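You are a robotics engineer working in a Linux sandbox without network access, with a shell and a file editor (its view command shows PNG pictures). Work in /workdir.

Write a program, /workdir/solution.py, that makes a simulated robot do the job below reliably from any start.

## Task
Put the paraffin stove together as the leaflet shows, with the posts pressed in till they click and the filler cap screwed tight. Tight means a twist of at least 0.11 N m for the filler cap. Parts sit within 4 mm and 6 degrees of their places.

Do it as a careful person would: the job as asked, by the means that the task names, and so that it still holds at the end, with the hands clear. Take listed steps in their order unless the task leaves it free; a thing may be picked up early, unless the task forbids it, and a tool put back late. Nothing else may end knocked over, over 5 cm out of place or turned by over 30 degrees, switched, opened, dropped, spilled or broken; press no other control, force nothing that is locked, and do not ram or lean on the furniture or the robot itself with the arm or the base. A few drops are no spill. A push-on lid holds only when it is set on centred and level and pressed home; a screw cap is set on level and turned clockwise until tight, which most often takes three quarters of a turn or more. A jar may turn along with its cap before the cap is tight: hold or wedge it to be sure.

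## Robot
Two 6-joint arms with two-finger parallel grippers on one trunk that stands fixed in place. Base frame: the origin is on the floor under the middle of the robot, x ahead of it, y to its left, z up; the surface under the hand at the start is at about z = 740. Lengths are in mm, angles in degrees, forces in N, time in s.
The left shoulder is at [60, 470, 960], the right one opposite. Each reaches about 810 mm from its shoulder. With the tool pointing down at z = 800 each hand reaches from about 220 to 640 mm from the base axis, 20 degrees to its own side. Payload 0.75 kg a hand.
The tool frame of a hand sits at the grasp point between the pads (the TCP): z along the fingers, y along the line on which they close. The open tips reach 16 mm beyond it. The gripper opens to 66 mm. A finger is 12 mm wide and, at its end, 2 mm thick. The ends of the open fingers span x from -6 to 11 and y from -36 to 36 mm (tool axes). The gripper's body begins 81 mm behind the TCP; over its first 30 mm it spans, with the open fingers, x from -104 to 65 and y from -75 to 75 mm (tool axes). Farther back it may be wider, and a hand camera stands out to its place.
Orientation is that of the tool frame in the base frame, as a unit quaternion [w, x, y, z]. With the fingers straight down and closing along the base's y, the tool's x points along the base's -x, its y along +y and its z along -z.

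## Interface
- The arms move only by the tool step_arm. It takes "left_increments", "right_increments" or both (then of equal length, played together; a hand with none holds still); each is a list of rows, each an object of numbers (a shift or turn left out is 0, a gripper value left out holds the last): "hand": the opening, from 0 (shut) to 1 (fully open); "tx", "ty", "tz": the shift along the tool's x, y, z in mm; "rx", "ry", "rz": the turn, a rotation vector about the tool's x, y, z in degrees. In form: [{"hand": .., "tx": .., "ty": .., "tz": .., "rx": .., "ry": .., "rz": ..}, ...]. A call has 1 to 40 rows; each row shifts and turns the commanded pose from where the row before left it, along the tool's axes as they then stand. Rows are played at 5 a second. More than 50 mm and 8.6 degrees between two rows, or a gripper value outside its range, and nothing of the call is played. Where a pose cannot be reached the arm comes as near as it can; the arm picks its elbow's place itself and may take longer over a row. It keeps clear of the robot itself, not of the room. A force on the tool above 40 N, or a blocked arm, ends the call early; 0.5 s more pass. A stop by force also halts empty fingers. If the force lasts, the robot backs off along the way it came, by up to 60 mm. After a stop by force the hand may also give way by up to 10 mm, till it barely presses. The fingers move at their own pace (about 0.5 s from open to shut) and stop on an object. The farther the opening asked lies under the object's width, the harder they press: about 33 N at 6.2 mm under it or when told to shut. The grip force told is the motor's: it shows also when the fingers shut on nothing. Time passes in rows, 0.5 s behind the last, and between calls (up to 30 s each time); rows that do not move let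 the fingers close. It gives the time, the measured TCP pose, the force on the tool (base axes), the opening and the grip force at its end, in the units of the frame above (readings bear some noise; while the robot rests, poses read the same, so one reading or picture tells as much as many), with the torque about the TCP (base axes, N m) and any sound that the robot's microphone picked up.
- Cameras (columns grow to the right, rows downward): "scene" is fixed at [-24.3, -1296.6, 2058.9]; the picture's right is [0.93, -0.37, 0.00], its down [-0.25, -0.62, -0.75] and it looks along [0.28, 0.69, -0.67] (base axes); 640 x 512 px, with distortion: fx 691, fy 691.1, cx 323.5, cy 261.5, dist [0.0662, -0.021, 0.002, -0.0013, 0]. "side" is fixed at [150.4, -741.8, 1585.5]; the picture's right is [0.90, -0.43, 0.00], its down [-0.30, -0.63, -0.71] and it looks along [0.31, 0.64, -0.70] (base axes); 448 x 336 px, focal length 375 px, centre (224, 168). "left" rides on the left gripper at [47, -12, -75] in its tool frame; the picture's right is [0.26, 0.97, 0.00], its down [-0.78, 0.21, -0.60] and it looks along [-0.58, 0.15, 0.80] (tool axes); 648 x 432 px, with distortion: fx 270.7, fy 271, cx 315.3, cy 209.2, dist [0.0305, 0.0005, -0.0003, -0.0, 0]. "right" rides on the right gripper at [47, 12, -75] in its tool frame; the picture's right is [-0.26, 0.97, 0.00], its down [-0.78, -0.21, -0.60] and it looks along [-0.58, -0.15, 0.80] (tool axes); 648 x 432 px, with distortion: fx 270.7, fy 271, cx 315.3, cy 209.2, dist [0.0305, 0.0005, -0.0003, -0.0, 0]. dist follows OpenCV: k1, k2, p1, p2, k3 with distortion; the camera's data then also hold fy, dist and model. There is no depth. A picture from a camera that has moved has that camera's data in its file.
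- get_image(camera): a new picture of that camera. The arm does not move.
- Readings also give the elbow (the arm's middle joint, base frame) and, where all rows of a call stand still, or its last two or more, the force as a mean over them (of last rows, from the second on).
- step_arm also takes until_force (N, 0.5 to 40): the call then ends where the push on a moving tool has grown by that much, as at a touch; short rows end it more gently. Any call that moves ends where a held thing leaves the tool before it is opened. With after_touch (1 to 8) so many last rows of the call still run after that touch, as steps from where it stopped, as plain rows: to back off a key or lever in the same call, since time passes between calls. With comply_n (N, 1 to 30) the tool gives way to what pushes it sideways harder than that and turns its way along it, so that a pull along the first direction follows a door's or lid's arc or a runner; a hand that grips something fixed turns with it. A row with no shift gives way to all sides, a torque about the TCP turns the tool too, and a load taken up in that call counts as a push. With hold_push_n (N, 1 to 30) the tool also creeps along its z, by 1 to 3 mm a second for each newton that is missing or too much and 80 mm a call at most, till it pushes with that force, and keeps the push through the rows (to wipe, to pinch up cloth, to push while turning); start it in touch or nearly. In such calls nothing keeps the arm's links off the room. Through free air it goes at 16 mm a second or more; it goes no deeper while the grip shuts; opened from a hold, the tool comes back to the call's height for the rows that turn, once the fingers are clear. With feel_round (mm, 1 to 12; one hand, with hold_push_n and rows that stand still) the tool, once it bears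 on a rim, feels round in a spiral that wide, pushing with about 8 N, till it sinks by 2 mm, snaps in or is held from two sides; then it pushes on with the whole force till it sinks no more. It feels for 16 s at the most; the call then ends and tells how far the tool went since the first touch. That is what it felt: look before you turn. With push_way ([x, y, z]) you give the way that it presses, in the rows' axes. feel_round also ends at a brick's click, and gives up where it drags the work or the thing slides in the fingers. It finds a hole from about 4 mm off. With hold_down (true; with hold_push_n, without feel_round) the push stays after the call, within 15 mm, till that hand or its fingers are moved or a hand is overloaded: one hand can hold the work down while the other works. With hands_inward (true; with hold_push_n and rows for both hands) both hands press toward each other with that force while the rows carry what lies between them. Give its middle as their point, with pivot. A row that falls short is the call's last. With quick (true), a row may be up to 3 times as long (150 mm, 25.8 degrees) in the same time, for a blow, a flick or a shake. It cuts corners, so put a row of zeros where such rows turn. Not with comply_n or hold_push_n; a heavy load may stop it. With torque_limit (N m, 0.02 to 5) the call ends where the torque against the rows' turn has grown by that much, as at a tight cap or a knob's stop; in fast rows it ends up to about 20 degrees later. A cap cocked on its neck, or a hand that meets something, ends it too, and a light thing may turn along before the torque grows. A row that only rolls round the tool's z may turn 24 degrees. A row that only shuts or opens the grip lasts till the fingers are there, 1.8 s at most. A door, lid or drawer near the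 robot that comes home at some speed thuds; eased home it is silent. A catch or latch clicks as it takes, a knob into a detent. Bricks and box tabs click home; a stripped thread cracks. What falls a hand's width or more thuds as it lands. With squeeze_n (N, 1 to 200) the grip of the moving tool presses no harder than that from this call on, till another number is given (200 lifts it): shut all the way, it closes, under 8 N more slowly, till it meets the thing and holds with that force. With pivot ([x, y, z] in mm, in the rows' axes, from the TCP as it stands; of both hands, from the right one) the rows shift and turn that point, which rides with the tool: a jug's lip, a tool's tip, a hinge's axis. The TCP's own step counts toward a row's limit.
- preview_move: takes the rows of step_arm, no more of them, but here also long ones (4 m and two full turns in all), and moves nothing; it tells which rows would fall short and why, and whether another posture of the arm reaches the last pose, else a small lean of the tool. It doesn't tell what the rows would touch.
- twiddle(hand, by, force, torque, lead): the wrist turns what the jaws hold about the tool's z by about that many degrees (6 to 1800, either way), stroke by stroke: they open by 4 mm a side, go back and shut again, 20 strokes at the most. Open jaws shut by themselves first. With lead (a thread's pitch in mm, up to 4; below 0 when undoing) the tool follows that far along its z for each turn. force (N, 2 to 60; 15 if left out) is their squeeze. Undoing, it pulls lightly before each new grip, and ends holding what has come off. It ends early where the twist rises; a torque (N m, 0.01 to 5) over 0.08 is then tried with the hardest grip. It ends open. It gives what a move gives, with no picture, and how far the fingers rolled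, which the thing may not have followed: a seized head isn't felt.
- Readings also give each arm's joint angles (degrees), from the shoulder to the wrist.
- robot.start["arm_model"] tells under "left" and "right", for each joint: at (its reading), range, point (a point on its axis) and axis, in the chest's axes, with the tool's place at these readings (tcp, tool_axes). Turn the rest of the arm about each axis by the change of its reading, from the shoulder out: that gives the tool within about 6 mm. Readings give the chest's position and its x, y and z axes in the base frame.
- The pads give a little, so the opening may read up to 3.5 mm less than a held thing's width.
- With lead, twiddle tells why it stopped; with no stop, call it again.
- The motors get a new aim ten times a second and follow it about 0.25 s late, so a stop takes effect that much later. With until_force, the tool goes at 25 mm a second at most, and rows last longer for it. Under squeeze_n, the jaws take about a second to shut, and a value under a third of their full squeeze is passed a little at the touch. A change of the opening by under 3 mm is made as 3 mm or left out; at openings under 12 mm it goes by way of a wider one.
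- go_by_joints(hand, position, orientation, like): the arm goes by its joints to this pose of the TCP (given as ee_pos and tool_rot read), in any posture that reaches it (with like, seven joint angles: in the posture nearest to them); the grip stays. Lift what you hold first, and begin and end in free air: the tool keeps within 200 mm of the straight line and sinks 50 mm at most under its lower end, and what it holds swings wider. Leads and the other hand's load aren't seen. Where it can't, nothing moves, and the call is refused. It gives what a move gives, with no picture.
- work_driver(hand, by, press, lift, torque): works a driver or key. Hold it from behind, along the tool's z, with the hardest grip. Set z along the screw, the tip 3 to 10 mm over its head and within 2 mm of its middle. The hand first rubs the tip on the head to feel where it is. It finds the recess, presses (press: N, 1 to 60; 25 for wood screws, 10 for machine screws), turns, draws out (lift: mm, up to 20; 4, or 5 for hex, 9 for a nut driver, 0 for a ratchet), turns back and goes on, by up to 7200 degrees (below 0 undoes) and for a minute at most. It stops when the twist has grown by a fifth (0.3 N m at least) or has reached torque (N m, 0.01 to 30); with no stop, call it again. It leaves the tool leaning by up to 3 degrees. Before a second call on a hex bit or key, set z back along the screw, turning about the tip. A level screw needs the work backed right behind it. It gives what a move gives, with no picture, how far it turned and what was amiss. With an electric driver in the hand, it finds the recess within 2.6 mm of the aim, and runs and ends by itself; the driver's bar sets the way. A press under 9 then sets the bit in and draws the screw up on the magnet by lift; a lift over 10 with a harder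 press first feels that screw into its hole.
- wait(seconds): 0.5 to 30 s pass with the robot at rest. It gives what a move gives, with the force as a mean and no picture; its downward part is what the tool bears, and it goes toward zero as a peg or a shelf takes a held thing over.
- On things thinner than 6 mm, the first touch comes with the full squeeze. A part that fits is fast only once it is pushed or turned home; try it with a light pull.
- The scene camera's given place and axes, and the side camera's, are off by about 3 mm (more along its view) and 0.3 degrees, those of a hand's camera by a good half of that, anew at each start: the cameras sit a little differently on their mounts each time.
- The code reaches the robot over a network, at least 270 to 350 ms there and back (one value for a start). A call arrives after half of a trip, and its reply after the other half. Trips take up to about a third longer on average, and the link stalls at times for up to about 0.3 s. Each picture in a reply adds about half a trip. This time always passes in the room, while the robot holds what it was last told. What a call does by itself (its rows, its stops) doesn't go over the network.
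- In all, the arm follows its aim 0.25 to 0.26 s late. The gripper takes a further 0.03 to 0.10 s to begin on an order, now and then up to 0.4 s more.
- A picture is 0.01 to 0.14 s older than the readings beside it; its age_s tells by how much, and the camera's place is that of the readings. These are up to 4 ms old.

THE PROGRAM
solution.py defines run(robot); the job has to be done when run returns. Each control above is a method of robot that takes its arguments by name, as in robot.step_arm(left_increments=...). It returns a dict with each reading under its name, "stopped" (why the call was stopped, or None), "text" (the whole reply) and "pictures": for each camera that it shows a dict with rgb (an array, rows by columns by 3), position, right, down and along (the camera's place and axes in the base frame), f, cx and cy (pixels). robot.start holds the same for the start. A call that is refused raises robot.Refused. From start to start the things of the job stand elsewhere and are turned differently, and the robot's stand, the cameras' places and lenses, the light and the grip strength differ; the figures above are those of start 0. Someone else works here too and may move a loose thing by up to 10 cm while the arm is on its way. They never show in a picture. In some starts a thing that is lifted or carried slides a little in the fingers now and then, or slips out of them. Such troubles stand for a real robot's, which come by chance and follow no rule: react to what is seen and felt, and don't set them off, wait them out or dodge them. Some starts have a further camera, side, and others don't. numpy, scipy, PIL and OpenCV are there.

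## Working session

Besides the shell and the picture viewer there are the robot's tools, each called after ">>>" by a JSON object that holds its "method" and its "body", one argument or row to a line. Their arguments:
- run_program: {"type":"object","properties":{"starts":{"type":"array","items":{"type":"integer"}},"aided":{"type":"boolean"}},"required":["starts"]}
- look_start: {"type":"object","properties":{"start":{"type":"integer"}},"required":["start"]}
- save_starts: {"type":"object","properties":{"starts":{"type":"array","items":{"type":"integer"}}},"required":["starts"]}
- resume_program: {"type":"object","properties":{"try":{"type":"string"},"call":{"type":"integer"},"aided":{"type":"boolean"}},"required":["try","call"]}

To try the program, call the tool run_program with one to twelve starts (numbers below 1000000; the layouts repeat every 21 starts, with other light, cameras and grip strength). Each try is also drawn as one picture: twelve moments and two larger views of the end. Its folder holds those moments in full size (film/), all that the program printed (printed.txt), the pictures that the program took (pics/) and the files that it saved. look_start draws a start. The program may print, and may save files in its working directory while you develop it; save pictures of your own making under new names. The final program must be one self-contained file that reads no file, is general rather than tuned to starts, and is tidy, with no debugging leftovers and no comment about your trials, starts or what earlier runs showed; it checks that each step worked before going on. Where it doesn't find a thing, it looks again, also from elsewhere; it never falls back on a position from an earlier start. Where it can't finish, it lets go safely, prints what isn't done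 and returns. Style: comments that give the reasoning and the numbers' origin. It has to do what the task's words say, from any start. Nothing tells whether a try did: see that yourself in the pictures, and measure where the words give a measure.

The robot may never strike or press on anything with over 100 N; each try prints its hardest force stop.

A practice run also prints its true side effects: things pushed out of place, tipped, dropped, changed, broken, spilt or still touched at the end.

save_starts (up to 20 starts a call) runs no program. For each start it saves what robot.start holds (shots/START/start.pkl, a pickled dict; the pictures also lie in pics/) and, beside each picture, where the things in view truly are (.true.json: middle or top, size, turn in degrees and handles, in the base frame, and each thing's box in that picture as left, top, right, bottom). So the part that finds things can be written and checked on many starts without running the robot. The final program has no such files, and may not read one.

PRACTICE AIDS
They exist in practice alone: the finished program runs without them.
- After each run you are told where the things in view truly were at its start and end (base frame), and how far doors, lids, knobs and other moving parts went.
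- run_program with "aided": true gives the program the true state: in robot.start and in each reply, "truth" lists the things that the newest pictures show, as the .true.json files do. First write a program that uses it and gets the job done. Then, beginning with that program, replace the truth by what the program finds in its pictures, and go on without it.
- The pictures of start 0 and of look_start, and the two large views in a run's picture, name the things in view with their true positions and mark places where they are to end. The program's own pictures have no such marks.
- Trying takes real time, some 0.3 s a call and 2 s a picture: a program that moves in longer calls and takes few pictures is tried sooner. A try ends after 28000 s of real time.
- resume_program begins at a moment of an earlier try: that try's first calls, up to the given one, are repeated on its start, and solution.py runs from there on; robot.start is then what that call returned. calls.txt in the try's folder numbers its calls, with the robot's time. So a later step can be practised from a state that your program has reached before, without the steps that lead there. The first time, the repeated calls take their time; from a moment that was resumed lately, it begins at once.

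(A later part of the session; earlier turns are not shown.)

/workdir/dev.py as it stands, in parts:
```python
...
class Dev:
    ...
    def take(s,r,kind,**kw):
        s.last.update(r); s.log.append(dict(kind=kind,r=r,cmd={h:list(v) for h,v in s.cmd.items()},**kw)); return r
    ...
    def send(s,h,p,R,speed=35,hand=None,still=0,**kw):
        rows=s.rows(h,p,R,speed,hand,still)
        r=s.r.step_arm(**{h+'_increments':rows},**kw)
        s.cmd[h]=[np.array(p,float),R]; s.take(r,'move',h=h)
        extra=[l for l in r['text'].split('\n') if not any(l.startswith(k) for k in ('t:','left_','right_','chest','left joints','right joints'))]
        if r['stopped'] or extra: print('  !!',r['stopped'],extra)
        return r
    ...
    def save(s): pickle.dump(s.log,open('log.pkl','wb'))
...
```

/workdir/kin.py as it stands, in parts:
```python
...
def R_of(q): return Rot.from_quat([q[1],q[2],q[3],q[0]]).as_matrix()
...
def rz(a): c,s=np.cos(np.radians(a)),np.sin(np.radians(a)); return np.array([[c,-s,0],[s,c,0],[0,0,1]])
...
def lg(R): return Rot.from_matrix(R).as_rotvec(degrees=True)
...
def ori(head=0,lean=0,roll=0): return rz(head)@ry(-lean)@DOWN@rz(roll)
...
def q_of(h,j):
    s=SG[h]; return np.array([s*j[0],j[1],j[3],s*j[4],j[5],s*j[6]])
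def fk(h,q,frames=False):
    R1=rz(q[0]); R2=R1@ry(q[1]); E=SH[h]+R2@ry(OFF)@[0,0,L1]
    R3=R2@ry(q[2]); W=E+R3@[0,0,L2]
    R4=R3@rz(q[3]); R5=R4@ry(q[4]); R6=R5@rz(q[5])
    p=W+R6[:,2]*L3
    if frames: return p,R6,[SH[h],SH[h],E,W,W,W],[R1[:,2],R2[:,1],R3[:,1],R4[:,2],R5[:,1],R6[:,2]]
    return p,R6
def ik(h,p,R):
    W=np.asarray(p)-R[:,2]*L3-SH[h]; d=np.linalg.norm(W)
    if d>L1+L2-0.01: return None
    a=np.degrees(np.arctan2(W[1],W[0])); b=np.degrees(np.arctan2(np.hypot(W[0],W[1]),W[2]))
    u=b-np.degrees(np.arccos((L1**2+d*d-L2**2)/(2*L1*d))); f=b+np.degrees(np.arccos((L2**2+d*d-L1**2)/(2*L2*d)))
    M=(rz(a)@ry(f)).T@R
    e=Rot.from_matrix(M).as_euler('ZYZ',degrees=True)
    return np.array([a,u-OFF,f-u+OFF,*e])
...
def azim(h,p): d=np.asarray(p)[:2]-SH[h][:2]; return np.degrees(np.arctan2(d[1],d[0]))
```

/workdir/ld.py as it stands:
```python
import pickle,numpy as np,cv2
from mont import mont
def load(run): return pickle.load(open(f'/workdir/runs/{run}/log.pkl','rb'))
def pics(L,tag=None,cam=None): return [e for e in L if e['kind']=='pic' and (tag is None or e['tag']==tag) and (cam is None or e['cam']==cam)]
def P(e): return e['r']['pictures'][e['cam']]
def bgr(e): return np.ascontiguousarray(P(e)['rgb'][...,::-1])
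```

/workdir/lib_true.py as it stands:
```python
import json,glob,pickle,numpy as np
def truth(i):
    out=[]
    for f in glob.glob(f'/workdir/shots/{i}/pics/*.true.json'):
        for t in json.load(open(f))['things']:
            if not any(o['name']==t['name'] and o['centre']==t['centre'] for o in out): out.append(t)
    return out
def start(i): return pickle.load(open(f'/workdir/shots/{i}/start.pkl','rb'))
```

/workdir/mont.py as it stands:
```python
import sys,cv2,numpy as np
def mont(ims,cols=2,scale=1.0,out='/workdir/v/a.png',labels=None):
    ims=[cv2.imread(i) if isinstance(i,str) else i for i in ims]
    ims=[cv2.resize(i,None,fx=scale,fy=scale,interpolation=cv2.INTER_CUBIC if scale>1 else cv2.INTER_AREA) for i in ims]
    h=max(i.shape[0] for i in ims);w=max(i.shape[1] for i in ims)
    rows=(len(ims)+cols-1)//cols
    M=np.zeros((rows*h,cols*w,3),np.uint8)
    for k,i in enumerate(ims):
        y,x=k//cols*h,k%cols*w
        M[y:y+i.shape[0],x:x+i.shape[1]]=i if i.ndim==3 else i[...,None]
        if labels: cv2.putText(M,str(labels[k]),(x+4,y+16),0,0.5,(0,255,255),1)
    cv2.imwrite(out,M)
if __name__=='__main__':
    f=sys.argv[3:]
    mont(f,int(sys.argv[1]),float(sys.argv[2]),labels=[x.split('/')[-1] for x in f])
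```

```bash
cd /workdir; cat > t2.py <<'E'
from ld import *; from vis0 import *
L=load('005_start0'); E=pics(L,'tank'); res=pickle.load(open('v/pnp.pkl','rb'))
for h in SH:
    D=[(e,r) for k,(e,r) in enumerate(zip(E,res)) if r[0]==h and k not in(6,9)]
    def f(x,pr=1):
        out=[]
        for e,(_,R,t) in D:
            c=Cam(P(e)); q=q_of(h,e['state'][h+'_joint angles'])
            p0,R0=fk(h,q); p1,R1=fk(h,q+x[:6])
            Rc=R1@rv(x[6:9])@R0.T@c.R; tc=p1+R1@(R0.T@(c.t-p0)+x[9:12])
            # compare where each puts the tank centre, and the turn
            C=np.array([494,38,841.])
            a=R.T@(C-t); out.append(np.r_[tc+Rc@a-C-x[12:15],lg(Rc@R.T)*2-[0,0,x[15]*2]])
        out=np.array(out)
        return np.r_[out.ravel()/.2,x[:6]/3,x[6:9]/.2,x[9:12]/1.5,x[12:16]/.4] if pr else out
    r=least_squares(f,np.zeros(16)); print(h,r.x[:6],r.x[6:9],r.x[9:12],r.x[12:]); print(f(r.x,0))
E
python3 t2.py
```

```text
left [-2.12  0.36 -0.23  4.79 -1.57  1.99] [-0.3  -0.26 -0.01] [0.59 1.72 3.05] [ 0.72 -0.6   0.02 -0.79]
[[ 0.08 -0.03 -0.12 -0.03  0.14  0.04]
 [ 0.1   0.07 -0.15  0.15  0.03 -0.01]
 [ 0.09  0.23 -0.34 -0.01  0.03 -0.07]
 [ 0.   -0.28  0.11 -0.01  0.   -0.  ]
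 [-0.17  0.05 -0.2  -0.02  0.06 -0.05]
 [-0.05 -0.22  0.2   0.03 -0.26  0.07]
 [ 0.09  0.05  0.26  0.11  0.15 -0.12]
 [ 0.12 -0.04 -0.02 -0.01  0.06  0.06]
 [-0.08  0.02  0.26 -0.06  0.02 -0.03]]
right [ 1.15  0.4  -0.56 -2.17 -1.24  0.1 ] [-0.08 -0.35  0.  ] [ 1.61 -0.52 -0.95] [ 1.16  1.35 -0.16  0.11]
[[ 0.08  0.09  0.32 -0.11 -0.04 -0.01]
 [ 0.16 -0.19 -0.37 -0.09  0.04 -0.  ]
 [-0.03  0.   -0.03  0.    0.01 -0.04]
 [ 0.21 -0.01  0.09  0.    0.31  0.03]
 [-0.08  0.18  0.12 -0.11 -0.17 -0.05]
 [-0.13  0.25  0.14 -0.06 -0.11 -0.14]
 [-0.18  0.07  0.09 -0.01  0.23  0.05]
 [ 0.09 -0.13 -0.57  0.26 -0.31  0.23]
 [ 0.16  0.08  0.17 -0.19 -0.02 -0.05]]
```

```bash
cd /workdir; cat > solution.py <<'E'
import sys; sys.path.insert(0,'/workdir')
from dev import *
def run(robot):
    d=Dev(robot); T={t['name']:np.array(t['centre']) for t in robot.start['truth']}
    try: go(d,T)
    finally: d.save()
def go(d,T):
    h='left'
    d.send('right',[350,-350,1000],ori(20,0))
    p=np.array([500,40,950.]); R=ori(azim(h,p),35)
    d.send(h,p,R)
    for i in range(4): d.take(d.r.wait(seconds=2.),'wait',h=h)
    q0=ik(h,p,R); q=q0.copy()
    step=np.array([.1,.5,.4,.3,.4,.3])
    for sg,n in ((1,10),(-1,14),(1,14)):
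        for i in range(n):
            q=q+sg*step*[1,1,-1,1,1,1]; d.send(h,*fk(h,q))
        for i in range(4): d.take(d.r.wait(seconds=2.),'wait',h=h)
    for sg in (-1,1,-1,1):
        q=q+sg*step*[1,1,-1,1,1,1]*12; d.send(h,*fk(h,q))
        for i in range(2): d.take(d.r.wait(seconds=1.),'wait',h=h)
    for sg in (-1,1,-1,1):
        q=q+sg*step*[1,1,-1,1,1,1]*12; d.send(h,*fk(h,q),speed=2)
        for i in range(2): d.take(d.r.wait(seconds=1.),'wait',h=h)
E
```

```text
(no output)
```

>>> {"method": "run_program", "body": {
  "starts": [0,1],
  "aided": true
}}

```text
start 0: the program ran to its end; ended at 151 s after 80 calls; force stops 0; side effects: none; picture: runs/006_start0/film.png
truly, at the start (base frame, mm): stove tank middle [494.0, 38.0, 790.0], turned -94.0 degrees; wick middle [569.0, 321.0, 803.0], turned -96.0 degrees; wick middle [565.0, 287.0, 803.0], turned -96.0 degrees; wick middle [562.0, 253.0, 803.0], turned -96.0 degrees; wick middle [559.0, 219.0, 803.0], turned -96.0 degrees; wick middle [604.0, 317.0, 803.0], turned -96.0 degrees; wick middle [601.0, 283.0, 803.0], turned -96.0 degrees; wick middle [598.0, 249.0, 803.0], turned -96.0 degrees; wick middle [594.0, 216.0, 803.0], turned -96.0 degrees; narrow sleeve middle [385.0, -161.0, 780.0], turned -94.0 degrees; wide sleeve middle [548.0, -320.0, 780.0], turned -76.0 degrees; heat jacket middle [544.0, -176.0, 780.0], turned -90.0 degrees; flame spreader middle [292.0, -81.0, 752.0], turned -85.0 degrees; drip plate middle [366.0, 308.0, 748.0], turned -89.0 degrees; pot support middle [359.0, -334.0, 756.0], turned -92.0 degrees; post middle [622.0, 465.0, 814.0], turned -95.0 degrees
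truly, at the end (base frame, mm): stove tank middle [494.0, 38.0, 790.0], turned -94.0 degrees; wick middle [569.0, 321.0, 803.0], turned -96.0 degrees; wick middle [565.0, 287.0, 803.0], turned -96.0 degrees; wick middle [562.0, 253.0, 803.0], turned -96.0 degrees; wick middle [559.0, 219.0, 803.0], turned -96.0 degrees; wick middle [604.0, 317.0, 803.0], turned -96.0 degrees; wick middle [601.0, 283.0, 803.0], turned -96.0 degrees; wick middle [598.0, 249.0, 803.0], turned -96.0 degrees; wick middle [594.0, 216.0, 803.0], turned -96.0 degrees; narrow sleeve middle [385.0, -161.0, 780.0], turned -94.0 degrees; wide sleeve middle [548.0, -320.0, 780.0], turned -76.0 degrees; heat jacket middle [544.0, -176.0, 780.0], turned -90.0 degrees; flame spreader middle [292.0, -81.0, 752.0], turned -85.0 degrees; drip plate middle [366.0, 308.0, 748.0], turned -89.0 degrees; pot support middle [359.0, -334.0, 756.0], turned -92.0 degrees; post middle [622.0, 465.0, 814.0], turned -95.0 degrees

start 1: the program ran to its end; ended at 146 s after 80 calls; force stops 0; side effects: none; picture: runs/006_start1/film.png
truly, at the start (base frame, mm): stove tank middle [487.0, 19.0, 790.0], turned -85.0 degrees; wick middle [579.0, 300.0, 803.0], turned -103.0 degrees; wick middle [571.0, 266.0, 803.0], turned -103.0 degrees; wick middle [563.0, 233.0, 803.0], turned -103.0 degrees; wick middle [555.0, 200.0, 803.0], turned -103.0 degrees; wick middle [614.0, 291.0, 803.0], turned -103.0 degrees; wick middle [606.0, 258.0, 803.0], turned -103.0 degrees; wick middle [598.0, 225.0, 803.0], turned -103.0 degrees; wick middle [591.0, 192.0, 803.0], turned -103.0 degrees; narrow sleeve middle [426.0, -158.0, 780.0], turned -98.0 degrees; wide sleeve middle [536.0, -373.0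, 780.0], turned -116.0 degrees; heat jacket middle [564.0, -200.0, 780.0], turned -90.0 degrees; flame spreader middle [315.0, -161.0, 752.0], turned -96.0 degrees; drip plate middle [384.0, 316.0, 748.0], turned -96.0 degrees; pot support middle [357.0, -307.0, 756.0], turned -88.0 degrees; post middle [697.0, 435.0, 814.0], turned -79.0 degrees
truly, at the end (base frame, mm): stove tank middle [487.0, 19.0, 790.0], turned -85.0 degrees; wick middle [579.0, 300.0, 803.0], turned -103.0 degrees; wick middle [571.0, 266.0, 803.0], turned -103.0 degrees; wick middle [563.0, 233.0, 803.0], turned -103.0 degrees; wick middle [555.0, 200.0, 803.0], turned -103.0 degrees; wick middle [614.0, 291.0, 803.0], turned -103.0 degrees; wick middle [606.0, 258.0, 803.0], turned -103.0 degrees; wick middle [598.0, 225.0, 803.0], turned -103.0 degrees; wick middle [591.0, 192.0, 803.0], turned -103.0 degrees; narrow sleeve middle [426.0, -158.0, 780.0], turned -98.0 degrees; wide sleeve middle [536.0, -373.0, 780.0], turned -116.0 degrees; heat jacket middle [564.0, -200.0, 780.0], turned -90.0 degrees; flame spreader middle [315.0, -161.0, 752.0], turned -96.0 degrees; drip plate middle [384.0, 316.0, 748.0], turned -96.0 degrees; pot support middle [357.0, -307.0, 756.0], turned -88.0 degrees; post middle [697.0, 435.0, 814.0], turned -79.0 degrees
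```

```bash
cd /workdir; python3 -c "import matplotlib; print(matplotlib.__version__)"; cat > plot.py <<'E'
import cv2,numpy as np
COL=[(255,0,0),(0,0,255),(0,150,0),(0,140,255),(160,0,160),(150,150,0),(90,90,90),(0,0,0)]
def panel(series,title='',W=900,H=200):
    im=np.full((H,W,3),255,np.uint8)
    X=np.concatenate([s[0] for s in series]);Y=np.concatenate([s[1] for s in series])
    x0,x1,y0,y1=np.nanmin(X),np.nanmax(X)+1e-9,np.nanmin(Y),np.nanmax(Y)+1e-9
    fx=lambda x:int(50+(x-x0)/(x1-x0)*(W-60)); fy=lambda y:int(H-18-(y-y0)/(y1-y0)*(H-34))
    for y in np.linspace(y0,y1,5): cv2.line(im,(50,fy(y)),(W,fy(y)),(225,)*3); cv2.putText(im,f'{y:.2f}',(0,fy(y)+4),0,.38,(0,0,0))
    for x in np.linspace(x0,x1,8)[:-1]: cv2.putText(im,f'{x:.1f}',(fx(x),H-3),0,.38,(0,0,0))
    for k,s in enumerate(series):
        p=[(fx(x),fy(y)) for x,y in zip(s[0],s[1]) if np.isfinite(y)]
        if len(s)<3: cv2.polylines(im,[np.int32(p)],False,COL[k%8],1,cv2.LINE_AA)
        for u in p: cv2.circle(im,u,2,COL[k%8],-1)
    cv2.putText(im,title,(55,12),0,.45,(0,0,0)); return im
E
python3 -c "
from ld import *; from kin import *; from plot import *
ims=[]
D={}
for run in ('006_start0','006_start1'):
    L=[e for e in load(run) if e.get('h')=='left']
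    t=np.array([e['r']['t'] for e in L]); qc=np.array([ik('left',*e['cmd']['left']) for e in L]); qm=np.array([q_of('left',e['r']['left_joint angles']) for e in L])
    D[run]=t,qc,qm
for j in range(6):
    for run in D:
        t,qc,qm=D[run]
        ims.append(panel([(t,qc[:,j]-qc[0,j]),(t,qm[:,j]-qc[0,j]),(t,qm[:,j]-qc[:,j])],f'{run} j{j}',H=230))
mont(ims,2)
"
```

```text
Traceback (most recent call last):
  File "<string>", line 1, in <module>
    import matplotlib; print(matplotlib.__version__)
    ^^^^^^^^^^^^^^^^^
ModuleNotFoundError: No module named 'matplotlib'
```

View /workdir/v/a.png

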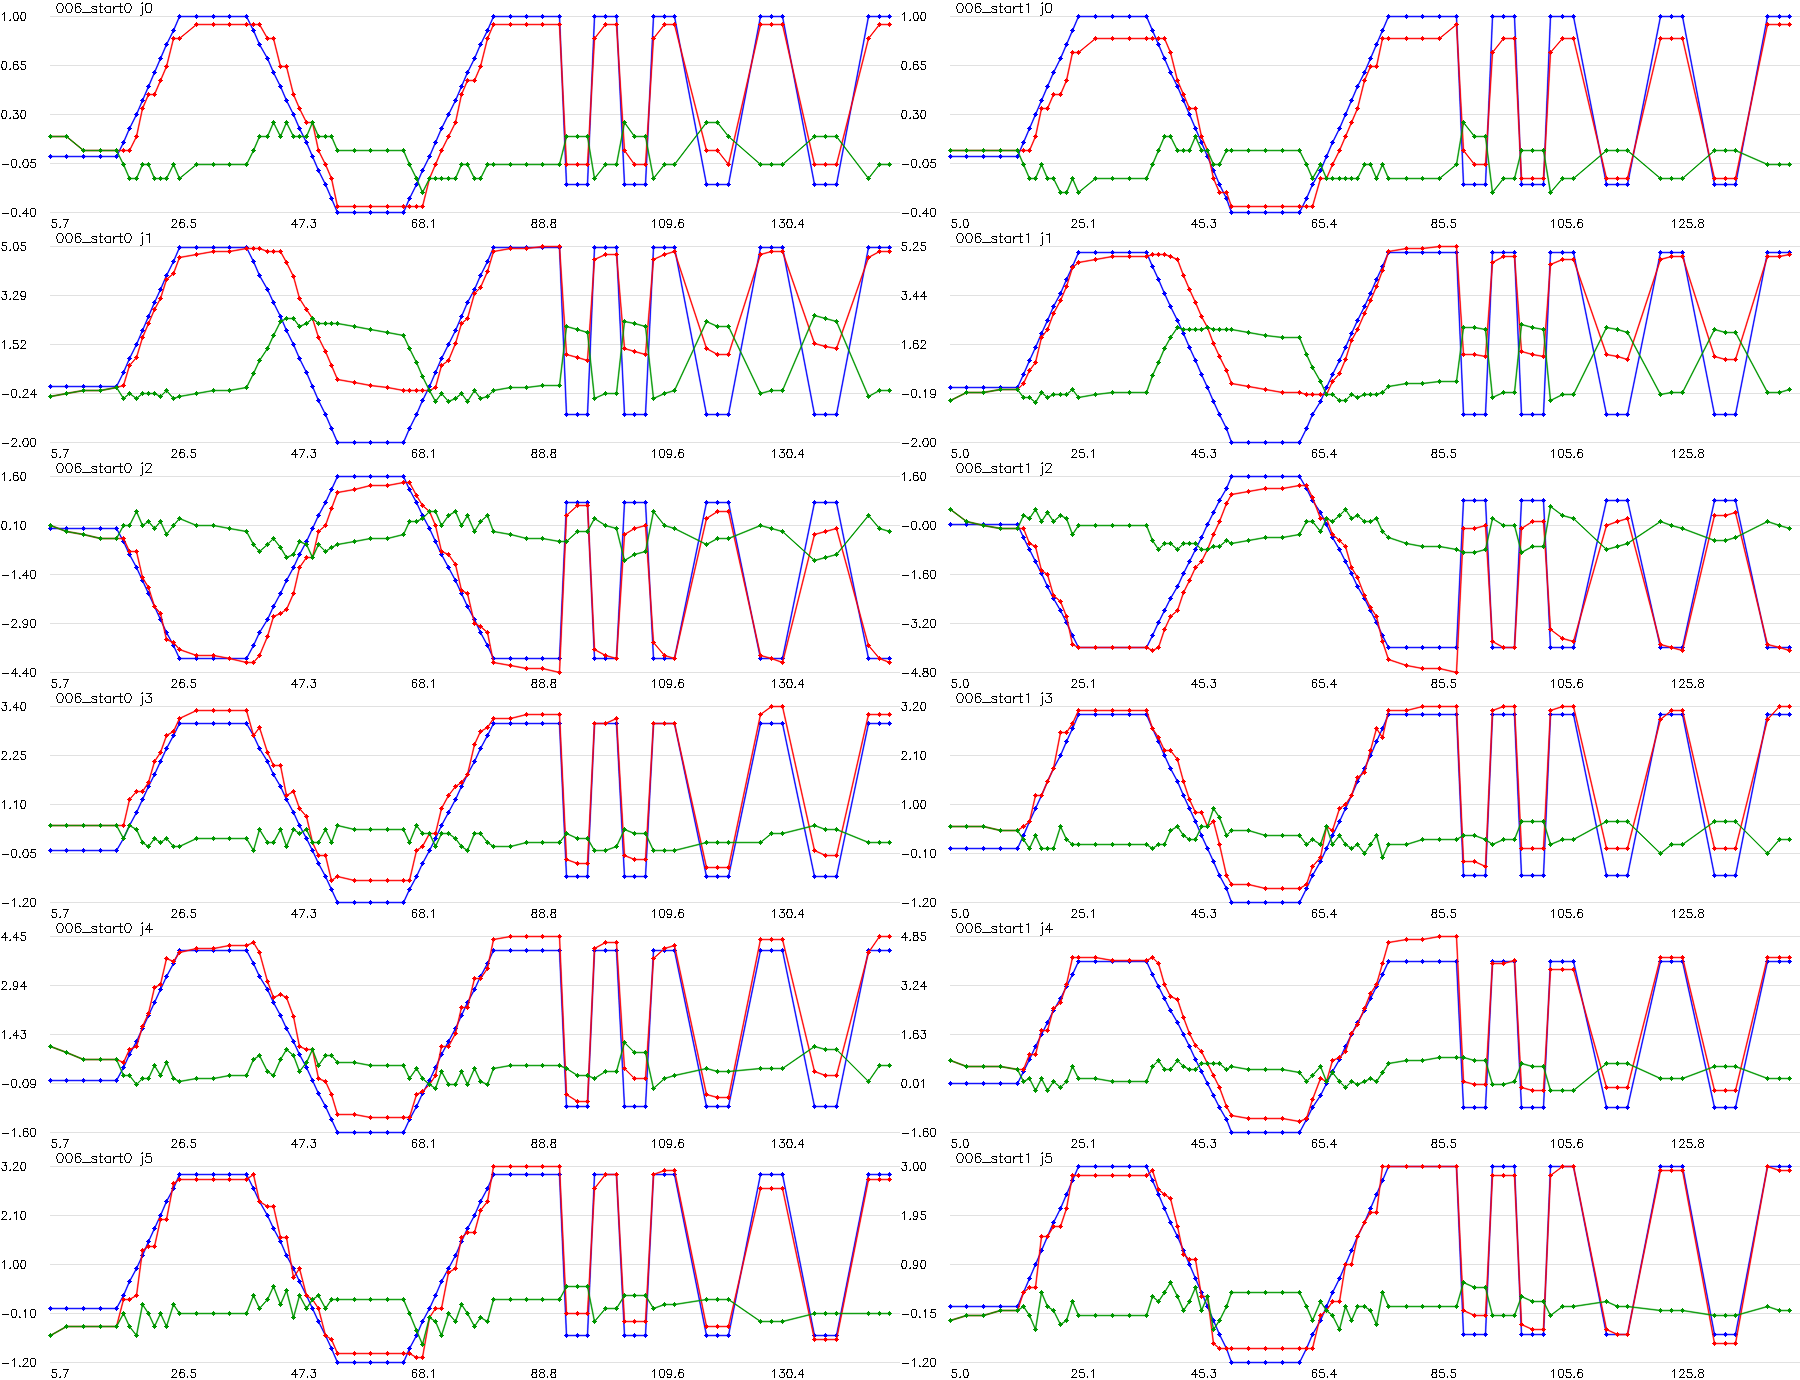

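```bash
cd /workdir; cat > solution.py <<'E'
import sys; sys.path.insert(0,'/workdir')
from dev import *
def run(robot):
    d=Dev(robot); T={t['name']:np.array(t['centre']) for t in robot.start['truth']}
    try: go(d,T)
    finally: d.save()
def go(d,T):
    h='left'
    d.send('right',[350,-350,1000],ori(20,0))
    p=np.array([500,40,960.]); R=ori(azim(h,p),35)
    d.send(h,p+[0,0,30],R)
    d.send(h,p,R)
    for i in range(12): d.send(h,p,R)
    for i in range(12): p=p+[0,0,-.02]; d.send(h,p,R)
    for i in range(12): p=p+[0,0,-.2]; d.send(h,p,R)
    for i in range(12): p=p+[0,0,-1]; d.send(h,p,R)
    for i in range(12): p=p+[0,0,-1]; d.send(h,p,R,still=4)
    for i in range(12): p=p+[0,0,-4]; d.send(h,p,R)
    for i in range(12): p=p+[.4,.4,0]; d.send(h,p,R)
    for i in range(12): p=p+[.4,-.4,0]; d.send(h,p,R)
    for i in range(12): p=p+[-.4,.4,0]; d.send(h,p,R)
E
cat > t3.py <<'E'
import sys
from ld import *; from kin import *; from plot import *
ims=[]
L=[e for e in load(sys.argv[1]) if e.get('h')=='left'][1:]
t=np.arange(len(L)); qc=np.array([ik('left',*e['cmd']['left']) for e in L]); qm=np.array([q_of('left',e['r']['left_joint angles']) for e in L])
pc=np.array([e['cmd']['left'][0] for e in L]); pm=np.array([e['r']['left_ee_pos'] for e in L])
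re=np.array([lg(R_of(e['r']['left_tool_rot'])@e['cmd']['left'][1].T) for e in L])
A=rz(azim('left',pc[0]))
for j in range(6):
    ims.append(panel([(t,qm[:,j]-qc[:,j])],f'j{j}',H=170))
    ims.append(panel([(t,((pm-pc)@A)[:,j])],f'pos{j}',H=170) if j<3 else panel([(t,(re@A)[:,j-3])],f'rot{j}',H=170))
mont(ims,2)
E
```

```text
(no output)
```

>>> {"method": "run_program", "body": {
  "starts": [1]
}}

```text
start 1: the program crashed; ended at 0 s after 0 calls; force stops 0; side effects: none; picture: runs/007_start1/film.png
truly, at the start (base frame, mm): stove tank middle [487.0, 19.0, 790.0], turned -85.0 degrees; wick middle [579.0, 300.0, 803.0], turned -103.0 degrees; wick middle [571.0, 266.0, 803.0], turned -103.0 degrees; wick middle [563.0, 233.0, 803.0], turned -103.0 degrees; wick middle [555.0, 200.0, 803.0], turned -103.0 degrees; wick middle [614.0, 291.0, 803.0], turned -103.0 degrees; wick middle [606.0, 258.0, 803.0], turned -103.0 degrees; wick middle [598.0, 225.0, 803.0], turned -103.0 degrees; wick middle [591.0, 192.0, 803.0], turned -103.0 degrees; narrow sleeve middle [426.0, -158.0, 780.0], turned -98.0 degrees; wide sleeve middle [536.0, -373.0, 780.0], turned -116.0 degrees; heat jacket middle [564.0, -200.0, 780.0], turned -90.0 degrees; flame spreader middle [315.0, -161.0, 752.0], turned -96.0 degrees; drip plate middle [384.0, 316.0, 748.0], turned -96.0 degrees; pot support middle [357.0, -307.0, 756.0], turned -88.0 degrees; post middle [697.0, 435.0, 814.0], turned -79.0 degrees
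truly, at the end (base frame, mm): stove tank middle [487.0, 19.0, 790.0], turned -85.0 degrees; wick middle [579.0, 300.0, 803.0], turned -103.0 degrees; wick middle [571.0, 266.0, 803.0], turned -103.0 degrees; wick middle [563.0, 233.0, 803.0], turned -103.0 degrees; wick middle [555.0, 200.0, 803.0], turned -103.0 degrees; wick middle [614.0, 291.0, 803.0], turned -103.0 degrees; wick middle [606.0, 258.0, 803.0], turned -103.0 degrees; wick middle [598.0, 225.0, 803.0], turned -103.0 degrees; wick middle [591.0, 192.0, 803.0], turned -103.0 degrees; narrow sleeve middle [426.0, -158.0, 780.0], turned -98.0 degrees; wide sleeve middle [536.0, -373.0, 780.0], turned -116.0 degrees; heat jacket middle [564.0, -200.0, 780.0], turned -90.0 degrees; flame spreader middle [315.0, -161.0, 752.0], turned -96.0 degrees; drip plate middle [384.0, 316.0, 748.0], turned -96.0 degrees; pot support middle [357.0, -307.0, 756.0], turned -88.0 degrees; post middle [697.0, 435.0, 814.0], turned -79.0 degrees
Traceback (most recent call last):
  File "solution.py", line 4, in run
    d=Dev(robot); T={t['name']:np.array(t['centre']) for t in robot.start['truth']}
                                                              ~~~~~~~~~~~^^^^^^^^^
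KeyError: 'truth'
```

>>> {"method": "run_program", "body": {
  "starts": [1],
  "aided": true
}}

```text
start 1: the program ran to its end; ended at 127 s after 111 calls; force stops 0; side effects: none; picture: runs/008_start1/film.png
truly, at the start (base frame, mm): stove tank middle [487.0, 19.0, 790.0], turned -85.0 degrees; wick middle [579.0, 300.0, 803.0], turned -103.0 degrees; wick middle [571.0, 266.0, 803.0], turned -103.0 degrees; wick middle [563.0, 233.0, 803.0], turned -103.0 degrees; wick middle [555.0, 200.0, 803.0], turned -103.0 degrees; wick middle [614.0, 291.0, 803.0], turned -103.0 degrees; wick middle [606.0, 258.0, 803.0], turned -103.0 degrees; wick middle [598.0, 225.0, 803.0], turned -103.0 degrees; wick middle [591.0, 192.0, 803.0], turned -103.0 degrees; narrow sleeve middle [426.0, -158.0, 780.0], turned -98.0 degrees; wide sleeve middle [536.0, -373.0, 780.0], turned -116.0 degrees; heat jacket middle [564.0, -200.0, 780.0], turned -90.0 degrees; flame spreader middle [315.0, -161.0, 752.0], turned -96.0 degrees; drip plate middle [384.0, 316.0, 748.0], turned -96.0 degrees; pot support middle [357.0, -307.0, 756.0], turned -88.0 degrees; post middle [697.0, 435.0, 814.0], turned -79.0 degrees
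truly, at the end (base frame, mm): stove tank middle [487.0, 19.0, 790.0], turned -85.0 degrees; wick middle [579.0, 300.0, 803.0], turned -103.0 degrees; wick middle [571.0, 266.0, 803.0], turned -103.0 degrees; wick middle [563.0, 233.0, 803.0], turned -103.0 degrees; wick middle [555.0, 200.0, 803.0], turned -103.0 degrees; wick middle [614.0, 291.0, 803.0], turned -103.0 degrees; wick middle [606.0, 258.0, 803.0], turned -103.0 degrees; wick middle [598.0, 225.0, 803.0], turned -103.0 degrees; wick middle [591.0, 192.0, 803.0], turned -103.0 degrees; narrow sleeve middle [426.0, -158.0, 780.0], turned -98.0 degrees; wide sleeve middle [536.0, -373.0, 780.0], turned -116.0 degrees; heat jacket middle [564.0, -200.0, 780.0], turned -90.0 degrees; flame spreader middle [315.0, -161.0, 752.0], turned -96.0 degrees; drip plate middle [384.0, 316.0, 748.0], turned -96.0 degrees; pot support middle [357.0, -307.0, 756.0], turned -88.0 degrees; post middle [697.0, 435.0, 814.0], turned -79.0 degrees
```

```bash
cd /workdir; ls runs; python3 t3.py $(ls runs | tail -1)
```

```text
003_start2
004_start0
005_start0
006_start0
006_start1
007_start1
008_start1
```

View /workdir/v/a.png

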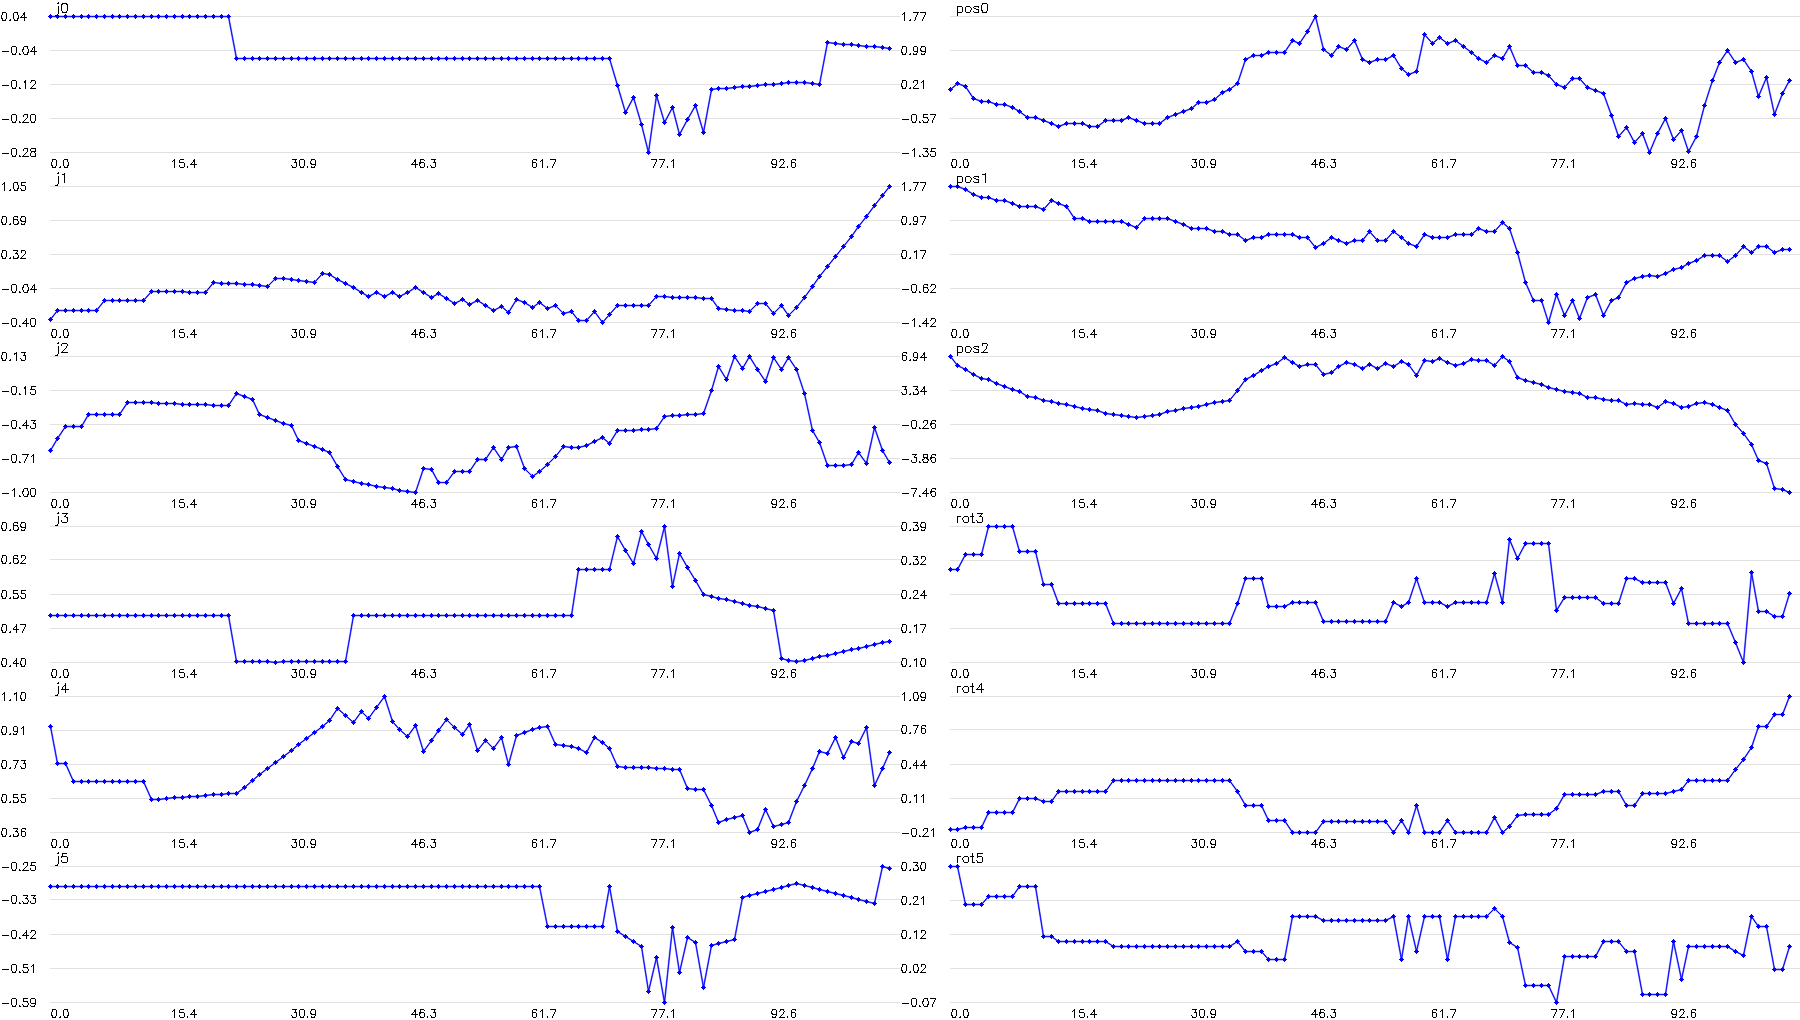

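```bash
cd /workdir; cat > t4.py <<'E'
from lib_true import *; from vis0 import *; from mont import mont
ims=[]
for i in range(40):
    s=start(i); o=f'{i} '
    for h in ('left','right'):
        c=Cam(s['pictures'][h]); R=R_of(s[h+'_tool_rot']); p=np.array(s[h+'_ee_pos'])
        o+=f"{R.T@(c.t-p)} {R.T@c.R[:,2]} f{c.f[0]:.0f} c{c.c.round()} {c.rgb.shape[:2]} op{s[h+'_opening']} | "
    c=Cam(s['pictures']['scene']); o+=f"{c.t.round()} {c.f[0]:.0f} {'side' in s['pictures']}"
    if i<14 or 'side' not in s['pictures']: print(o)
    if i<20: ims.append(np.ascontiguousarray(s['pictures']['left']['rgb'][...,::-1]))
mont(ims,5,.6)
E
python3 t4.py
```

```text
0 [ 47.28 -12.74 -75.5 ] [-0.58  0.15  0.8 ] f271 c[315. 209.] (432, 648) op65.9 | [ 47.67  12.85 -74.31] [-0.58 -0.15  0.8 ] f271 c[315. 209.] (432, 648) op65.9 | [  -24. -1297.  2059.] 691 True
1 [ 46.8  -12.45 -75.2 ] [-0.58  0.15  0.8 ] f271 c[315. 209.] (432, 648) op66.0 | [ 47.25  12.11 -74.37] [-0.58 -0.15  0.8 ] f271 c[315. 209.] (432, 648) op66.0 | [ 294. -788. 1998.] 691 True
2 [ 47.5  -12.94 -75.49] [-0.58  0.15  0.8 ] f271 c[315. 209.] (432, 648) op66.0 | [ 46.72  12.9  -74.48] [-0.58 -0.15  0.8 ] f271 c[315. 209.] (432, 648) op66.0 | [ 192.  874. 1473.] 512 True
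3 [ 46.83 -12.54 -75.71] [-0.58  0.15  0.8 ] f271 c[315. 209.] (432, 648) op66.1 | [ 47.27  12.29 -74.88] [-0.58 -0.15  0.8 ] f271 c[315. 209.] (432, 648) op66.1 | [ 404. -786. 1599.] 565 True
4 [ 47.41 -12.25 -75.5 ] [-0.58  0.15  0.8 ] f271 c[315. 209.] (432, 648) op66.1 | [ 46.67  12.85 -74.36] [-0.57 -0.15  0.8 ] f271 c[315. 209.] (432, 648) op66.1 | [ 173. -824. 1401.] 579 True
5 [ 46.5  -12.2  -75.28] [-0.58  0.15  0.8 ] f271 c[315. 209.] (432, 648) op66.1 | [ 47.47  11.8  -74.17] [-0.58 -0.15  0.8 ] f271 c[315. 209.] (432, 648) op66.1 | [ 297. -747. 1553.] 536 True
6 [ 47.05 -12.95 -75.4 ] [-0.58  0.15  0.8 ] f271 c[315. 209.] (432, 648) op66.1 | [ 47.6   12.69 -74.57] [-0.58 -0.15  0.8 ] f271 c[315. 209.] (432, 648) op66.1 | [  -19. -1087.  1744.] 691 True
7 [ 47.34 -12.57 -75.67] [-0.58  0.15  0.8 ] f271 c[315. 209.] (432, 648) op65.9 | [ 47.62  12.9  -74.88] [-0.58 -0.15  0.8 ] f271 c[315. 209.] (432, 648) op65.9 | [ -24. 1029. 2057.] 691 True
8 [ 46.7  -12.45 -75.3 ] [-0.58  0.15  0.8 ] f271 c[315. 209.] (432, 648) op65.9 | [ 46.77  11.4  -74.27] [-0.58 -0.15  0.8 ] f271 c[315. 209.] (432, 648) op65.9 | [  77.  815. 1952.] 623 True
9 [ 46.73 -11.99 -75.58] [-0.58  0.15  0.8 ] f271 c[315. 209.] (432, 648) op66.0 | [ 46.75  11.86 -74.29] [-0.58 -0.15  0.8 ] f271 c[315. 209.] (432, 648) op66.0 | [  98. -758. 1487.] 525 True
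10 [ 47.61 -11.85 -75.49] [-0.58  0.15  0.8 ] f271 c[315. 209.] (432, 648) op66.0 | [ 46.17  12.6  -74.19] [-0.58 -0.15  0.8 ] f271 c[315. 209.] (432, 648) op66.0 | [ 207. -799. 2063.] 691 True
11 [ 46.65 -12.3  -75.37] [-0.58  0.15  0.8 ] f271 c[315. 209.] (432, 648) op65.9 | [ 47.17  11.8  -74.67] [-0.58 -0.15  0.8 ] f271 c[315. 209.] (432, 648) op65.9 | [ 228. -917. 1453.] 602 True
12 [ 47.15 -12.1  -75.42] [-0.57  0.15  0.8 ] f271 c[315. 209.] (432, 648) op66.0 | [ 46.42  12.85 -74.25] [-0.58 -0.15  0.8 ] f271 c[315. 209.] (432, 648) op66.0 | [ 192. -622. 1674.] 548 True
13 [ 47.33 -12.86 -75.2 ] [-0.58  0.15  0.8 ] f271 c[315. 209.] (432, 648) op66.0 | [ 47.77  12.6  -74.28] [-0.58 -0.15  0.8 ] f271 c[315. 209.] (432, 648) op66.0 | [ 154. -655. 1696.] 485 True
```

View /workdir/v/a.png

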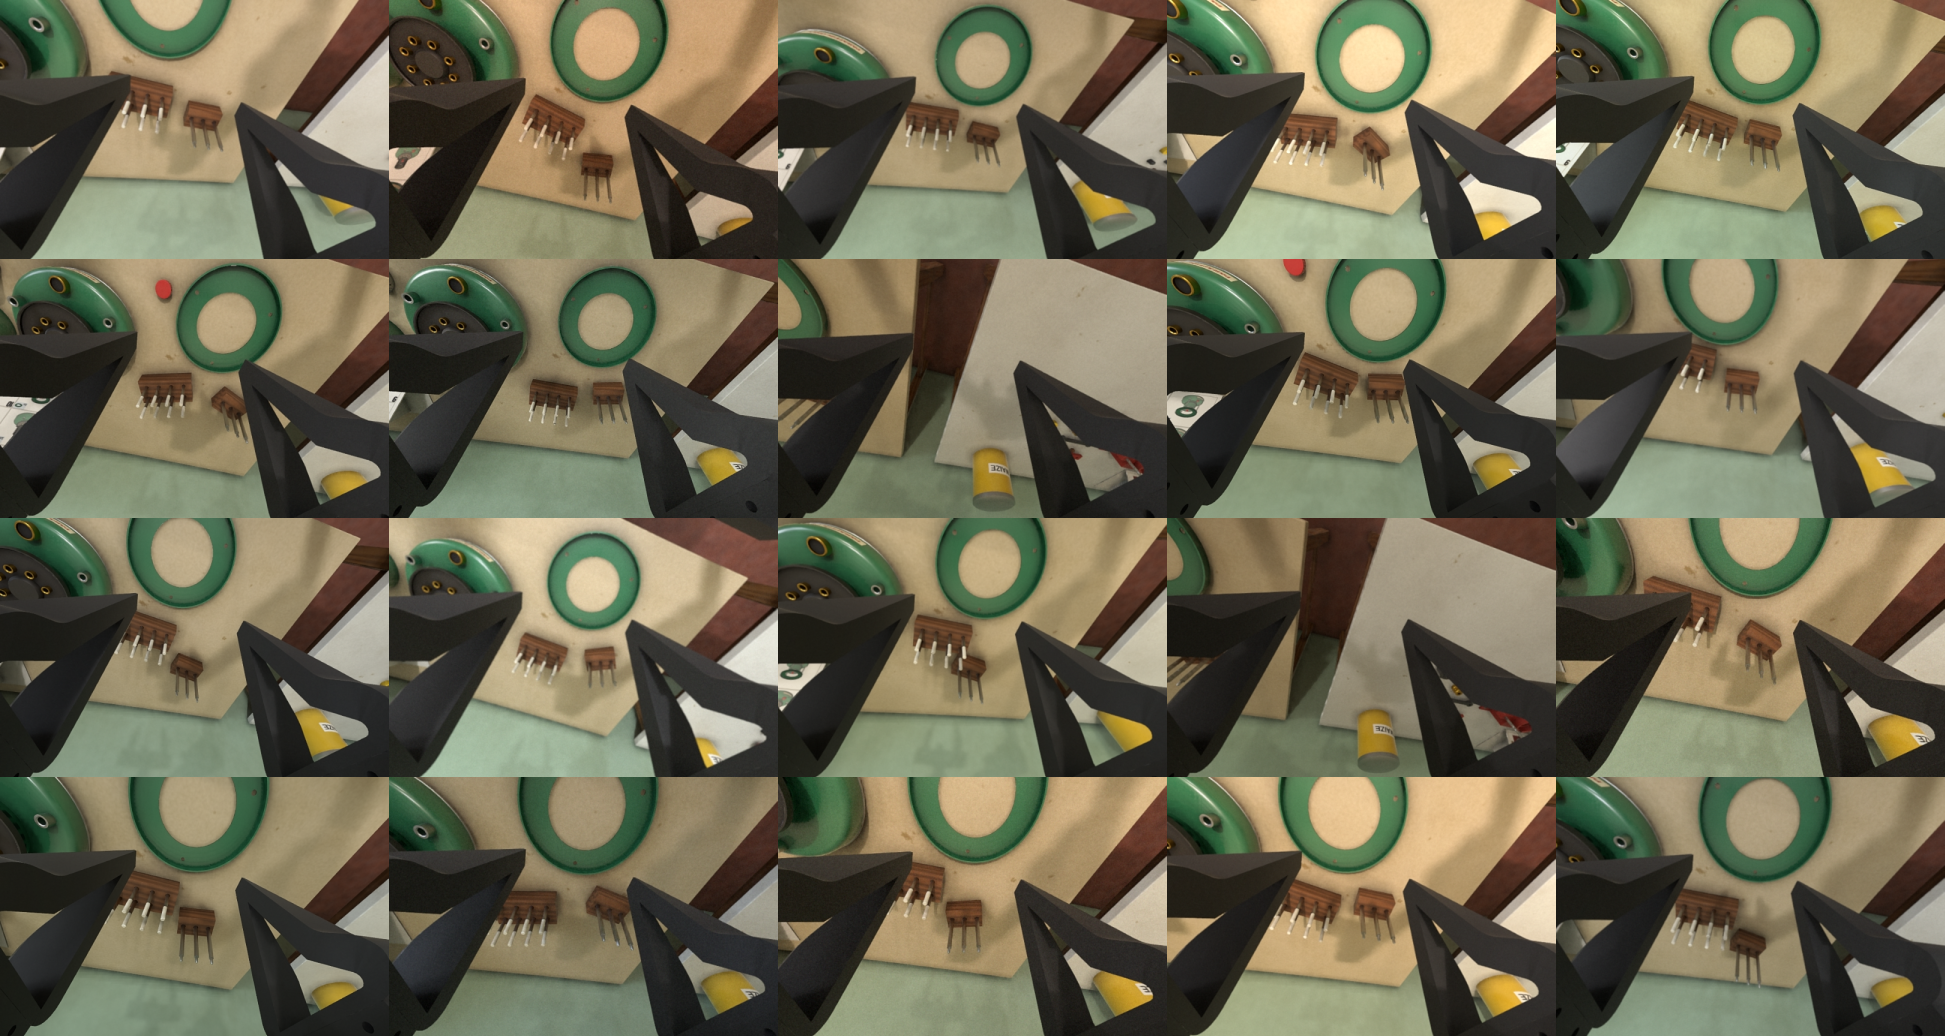

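```bash
cd /workdir; cat > t5.py <<'E'
from ld import *; from vis0 import *
L=load('005_start0')
for h in SH:
  A=[]
  for e in pics(L,None,h):
    c=Cam(P(e)); s=e['state']; R=R_of(s[h+'_tool_rot']); p=np.array(s[h+'_ee_pos'])
    pj,Rj=fk(h,q_of(h,s[h+'_joint angles']))
    A.append(np.r_[R.T@(c.t-p),lg(R.T@c.R),Rj.T@(c.t-pj),pj-p,s[h+'_ft_force']])
  A=np.array(A); print(A[:12].round(2)); print(A.mean(0),'\n',A.std(0))
print(pics(L)[0]['r']['text'],pics(L)[0]['r']['taken'], {k:v for k,v in P(pics(L)[0]).items() if k!='rgb'})
E
python3 t5.py
```

```text
[[ 46.12 -13.   -74.36 -31.28 -24.05  72.4   46.01 -13.19 -74.82   0.09   0.22  -0.53  -4.3    4.4   -1.5 ]
 [ 47.83 -12.84 -75.09 -31.26 -24.03  72.41  47.76 -13.39 -74.76   0.17   0.55   0.17   5.2   -4.6   -0.1 ]
 [ 48.14 -12.68 -75.39 -31.34 -24.1   72.4   48.02 -13.12 -75.59   0.28   0.34  -0.27   3.3   -3.1    0.1 ]
 [ 46.08 -12.78 -75.53 -31.28 -24.04  72.41  46.01 -13.33 -75.26   0.35   0.44   0.31  -4.9    5.    -1.8 ]
 [ 48.02 -12.82 -74.47 -31.32 -24.02  72.49  47.98 -13.05 -74.73   0.19   0.22  -0.31   4.2   -5.    -0.4 ]
 [ 46.65 -13.1  -76.21 -31.28 -23.83  72.37  46.81 -13.26 -76.15   0.08   0.17  -0.04   0.3    1.3   -0.2 ]
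 [ 46.66 -13.13 -75.3  -31.23 -23.96  72.46  46.77 -12.77 -75.33  -0.32  -0.18  -0.1    2.6   -3.1   -1.2 ]
 [ 46.85 -12.71 -76.1  -31.37 -23.87  72.51  47.02 -12.09 -76.05  -0.55  -0.37   0.01   4.4   -4.5   -0.2 ]
 [ 47.1  -13.24 -75.6  -31.15 -23.93  72.36  47.17 -13.16 -75.1   -0.14  -0.11   0.46  -3.1    5.1   -0.4 ]
 [ 47.77 -13.01 -75.66 -31.3  -24.04  72.54  48.11 -12.99 -75.69   0.19  -0.2    0.18   2.6   -2.2    0.  ]
 [ 45.97 -13.04 -75.92 -31.05 -23.64  72.46  45.82 -12.7  -76.15  -0.45  -0.06  -0.41  -3.5    3.9   -1.1 ]
 [ 47.05 -12.9  -74.99 -31.17 -23.85  72.38  47.01 -12.66 -74.59  -0.29  -0.05   0.34   0.2   -0.7    1.2 ]]
[ 47.03 -12.89 -75.27 -31.25 -24.    72.44  47.03 -12.95 -75.24  -0.03   0.06  -0.05  -0.01   0.03  -0.47] 
 [0.7  0.28 0.6  0.11 0.19 0.09 0.7  0.37 0.61 0.26 0.29 0.26 3.59 3.28 0.93]
[[ 46.51  13.2  -73.78 -25.88 -33.55 100.77  46.46  13.25 -74.19   0.08   0.05  -0.41  -3.1   -4.6   -1.3 ]
 [ 49.09  13.63 -73.92 -25.84 -33.54 100.76  49.37  13.78 -73.71   0.17   0.08   0.34   2.6    3.6   -0.6 ]
 [ 47.43  13.54 -74.27 -25.63 -33.47 100.81  47.7   13.8  -73.88   0.39  -0.21   0.47  -4.5   -5.5   -0.6 ]
 [ 47.33  13.37 -74.54 -25.7  -33.25 100.71  47.39  13.6  -74.42   0.21  -0.15   0.03   4.5    5.1    1.3 ]
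 [ 47.55  13.26 -74.59 -25.61 -33.59 100.75  48.    13.32 -73.81   0.16  -0.02   0.87  -3.7   -6.    -0.9 ]
 [ 47.43  13.07 -74.42 -25.67 -33.33 100.88  47.3   12.58 -74.2   -0.47   0.34   0.14   4.7    5.6    0.1 ]
 [ 47.4   13.4  -74.76 -25.62 -33.4  100.59  47.36  13.59 -74.32   0.12  -0.3    0.36   4.5    4.8    1.  ]
 [ 48.78  13.43 -74.84 -25.8  -33.44 100.66  48.81  13.09 -74.7   -0.44   0.25  -0.04   1.9    2.9   -0.9 ]
 [ 46.75  13.06 -74.7  -25.44 -33.17 100.79  46.94  12.96 -74.5   -0.13   0.13   0.09  -4.1   -4.6   -0.5 ]
 [ 46.54  12.83 -74.69 -25.8  -33.41 100.75  46.27  12.75 -74.37  -0.33  -0.13   0.28  -4.8   -4.2   -0.9 ]
 [ 49.63  13.25 -73.96 -25.91 -33.47 100.73  49.67  12.94 -73.35  -0.4    0.33   0.54   2.9    3.     0.  ]
 [ 47.43  12.87 -74.59 -25.54 -33.34 100.88  47.68  12.35 -74.74  -0.02   0.55  -0.22  -3.6   -0.3   -1.3 ]]
[ 47.83  13.18 -74.5  -25.76 -33.43 100.75  47.88  13.12 -74.27  -0.11   0.04   0.18  -0.08   0.1   -0.52] 
 [0.95 0.4  0.4  0.16 0.14 0.1  1.01 0.46 0.43 0.26 0.27 0.29 3.63 3.35 0.93]
taken  {'position': array([ 416.9,   84.1, 1009.5]), 'right': array([ 0.5 ,  0.87, -0.04]), 'down': array([ 0.61, -0.32,  0.73]), 'along': array([ 0.62, -0.38, -0.69]), 'f': 270.7, 'cx': 315.3, 'cy': 209.2, 'fy': 271.0, 'dist': array([ 0.03,  0.  , -0.  , -0.  ,  0.  ]), 'model': 'radial', 'age_s': 0.029}
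```

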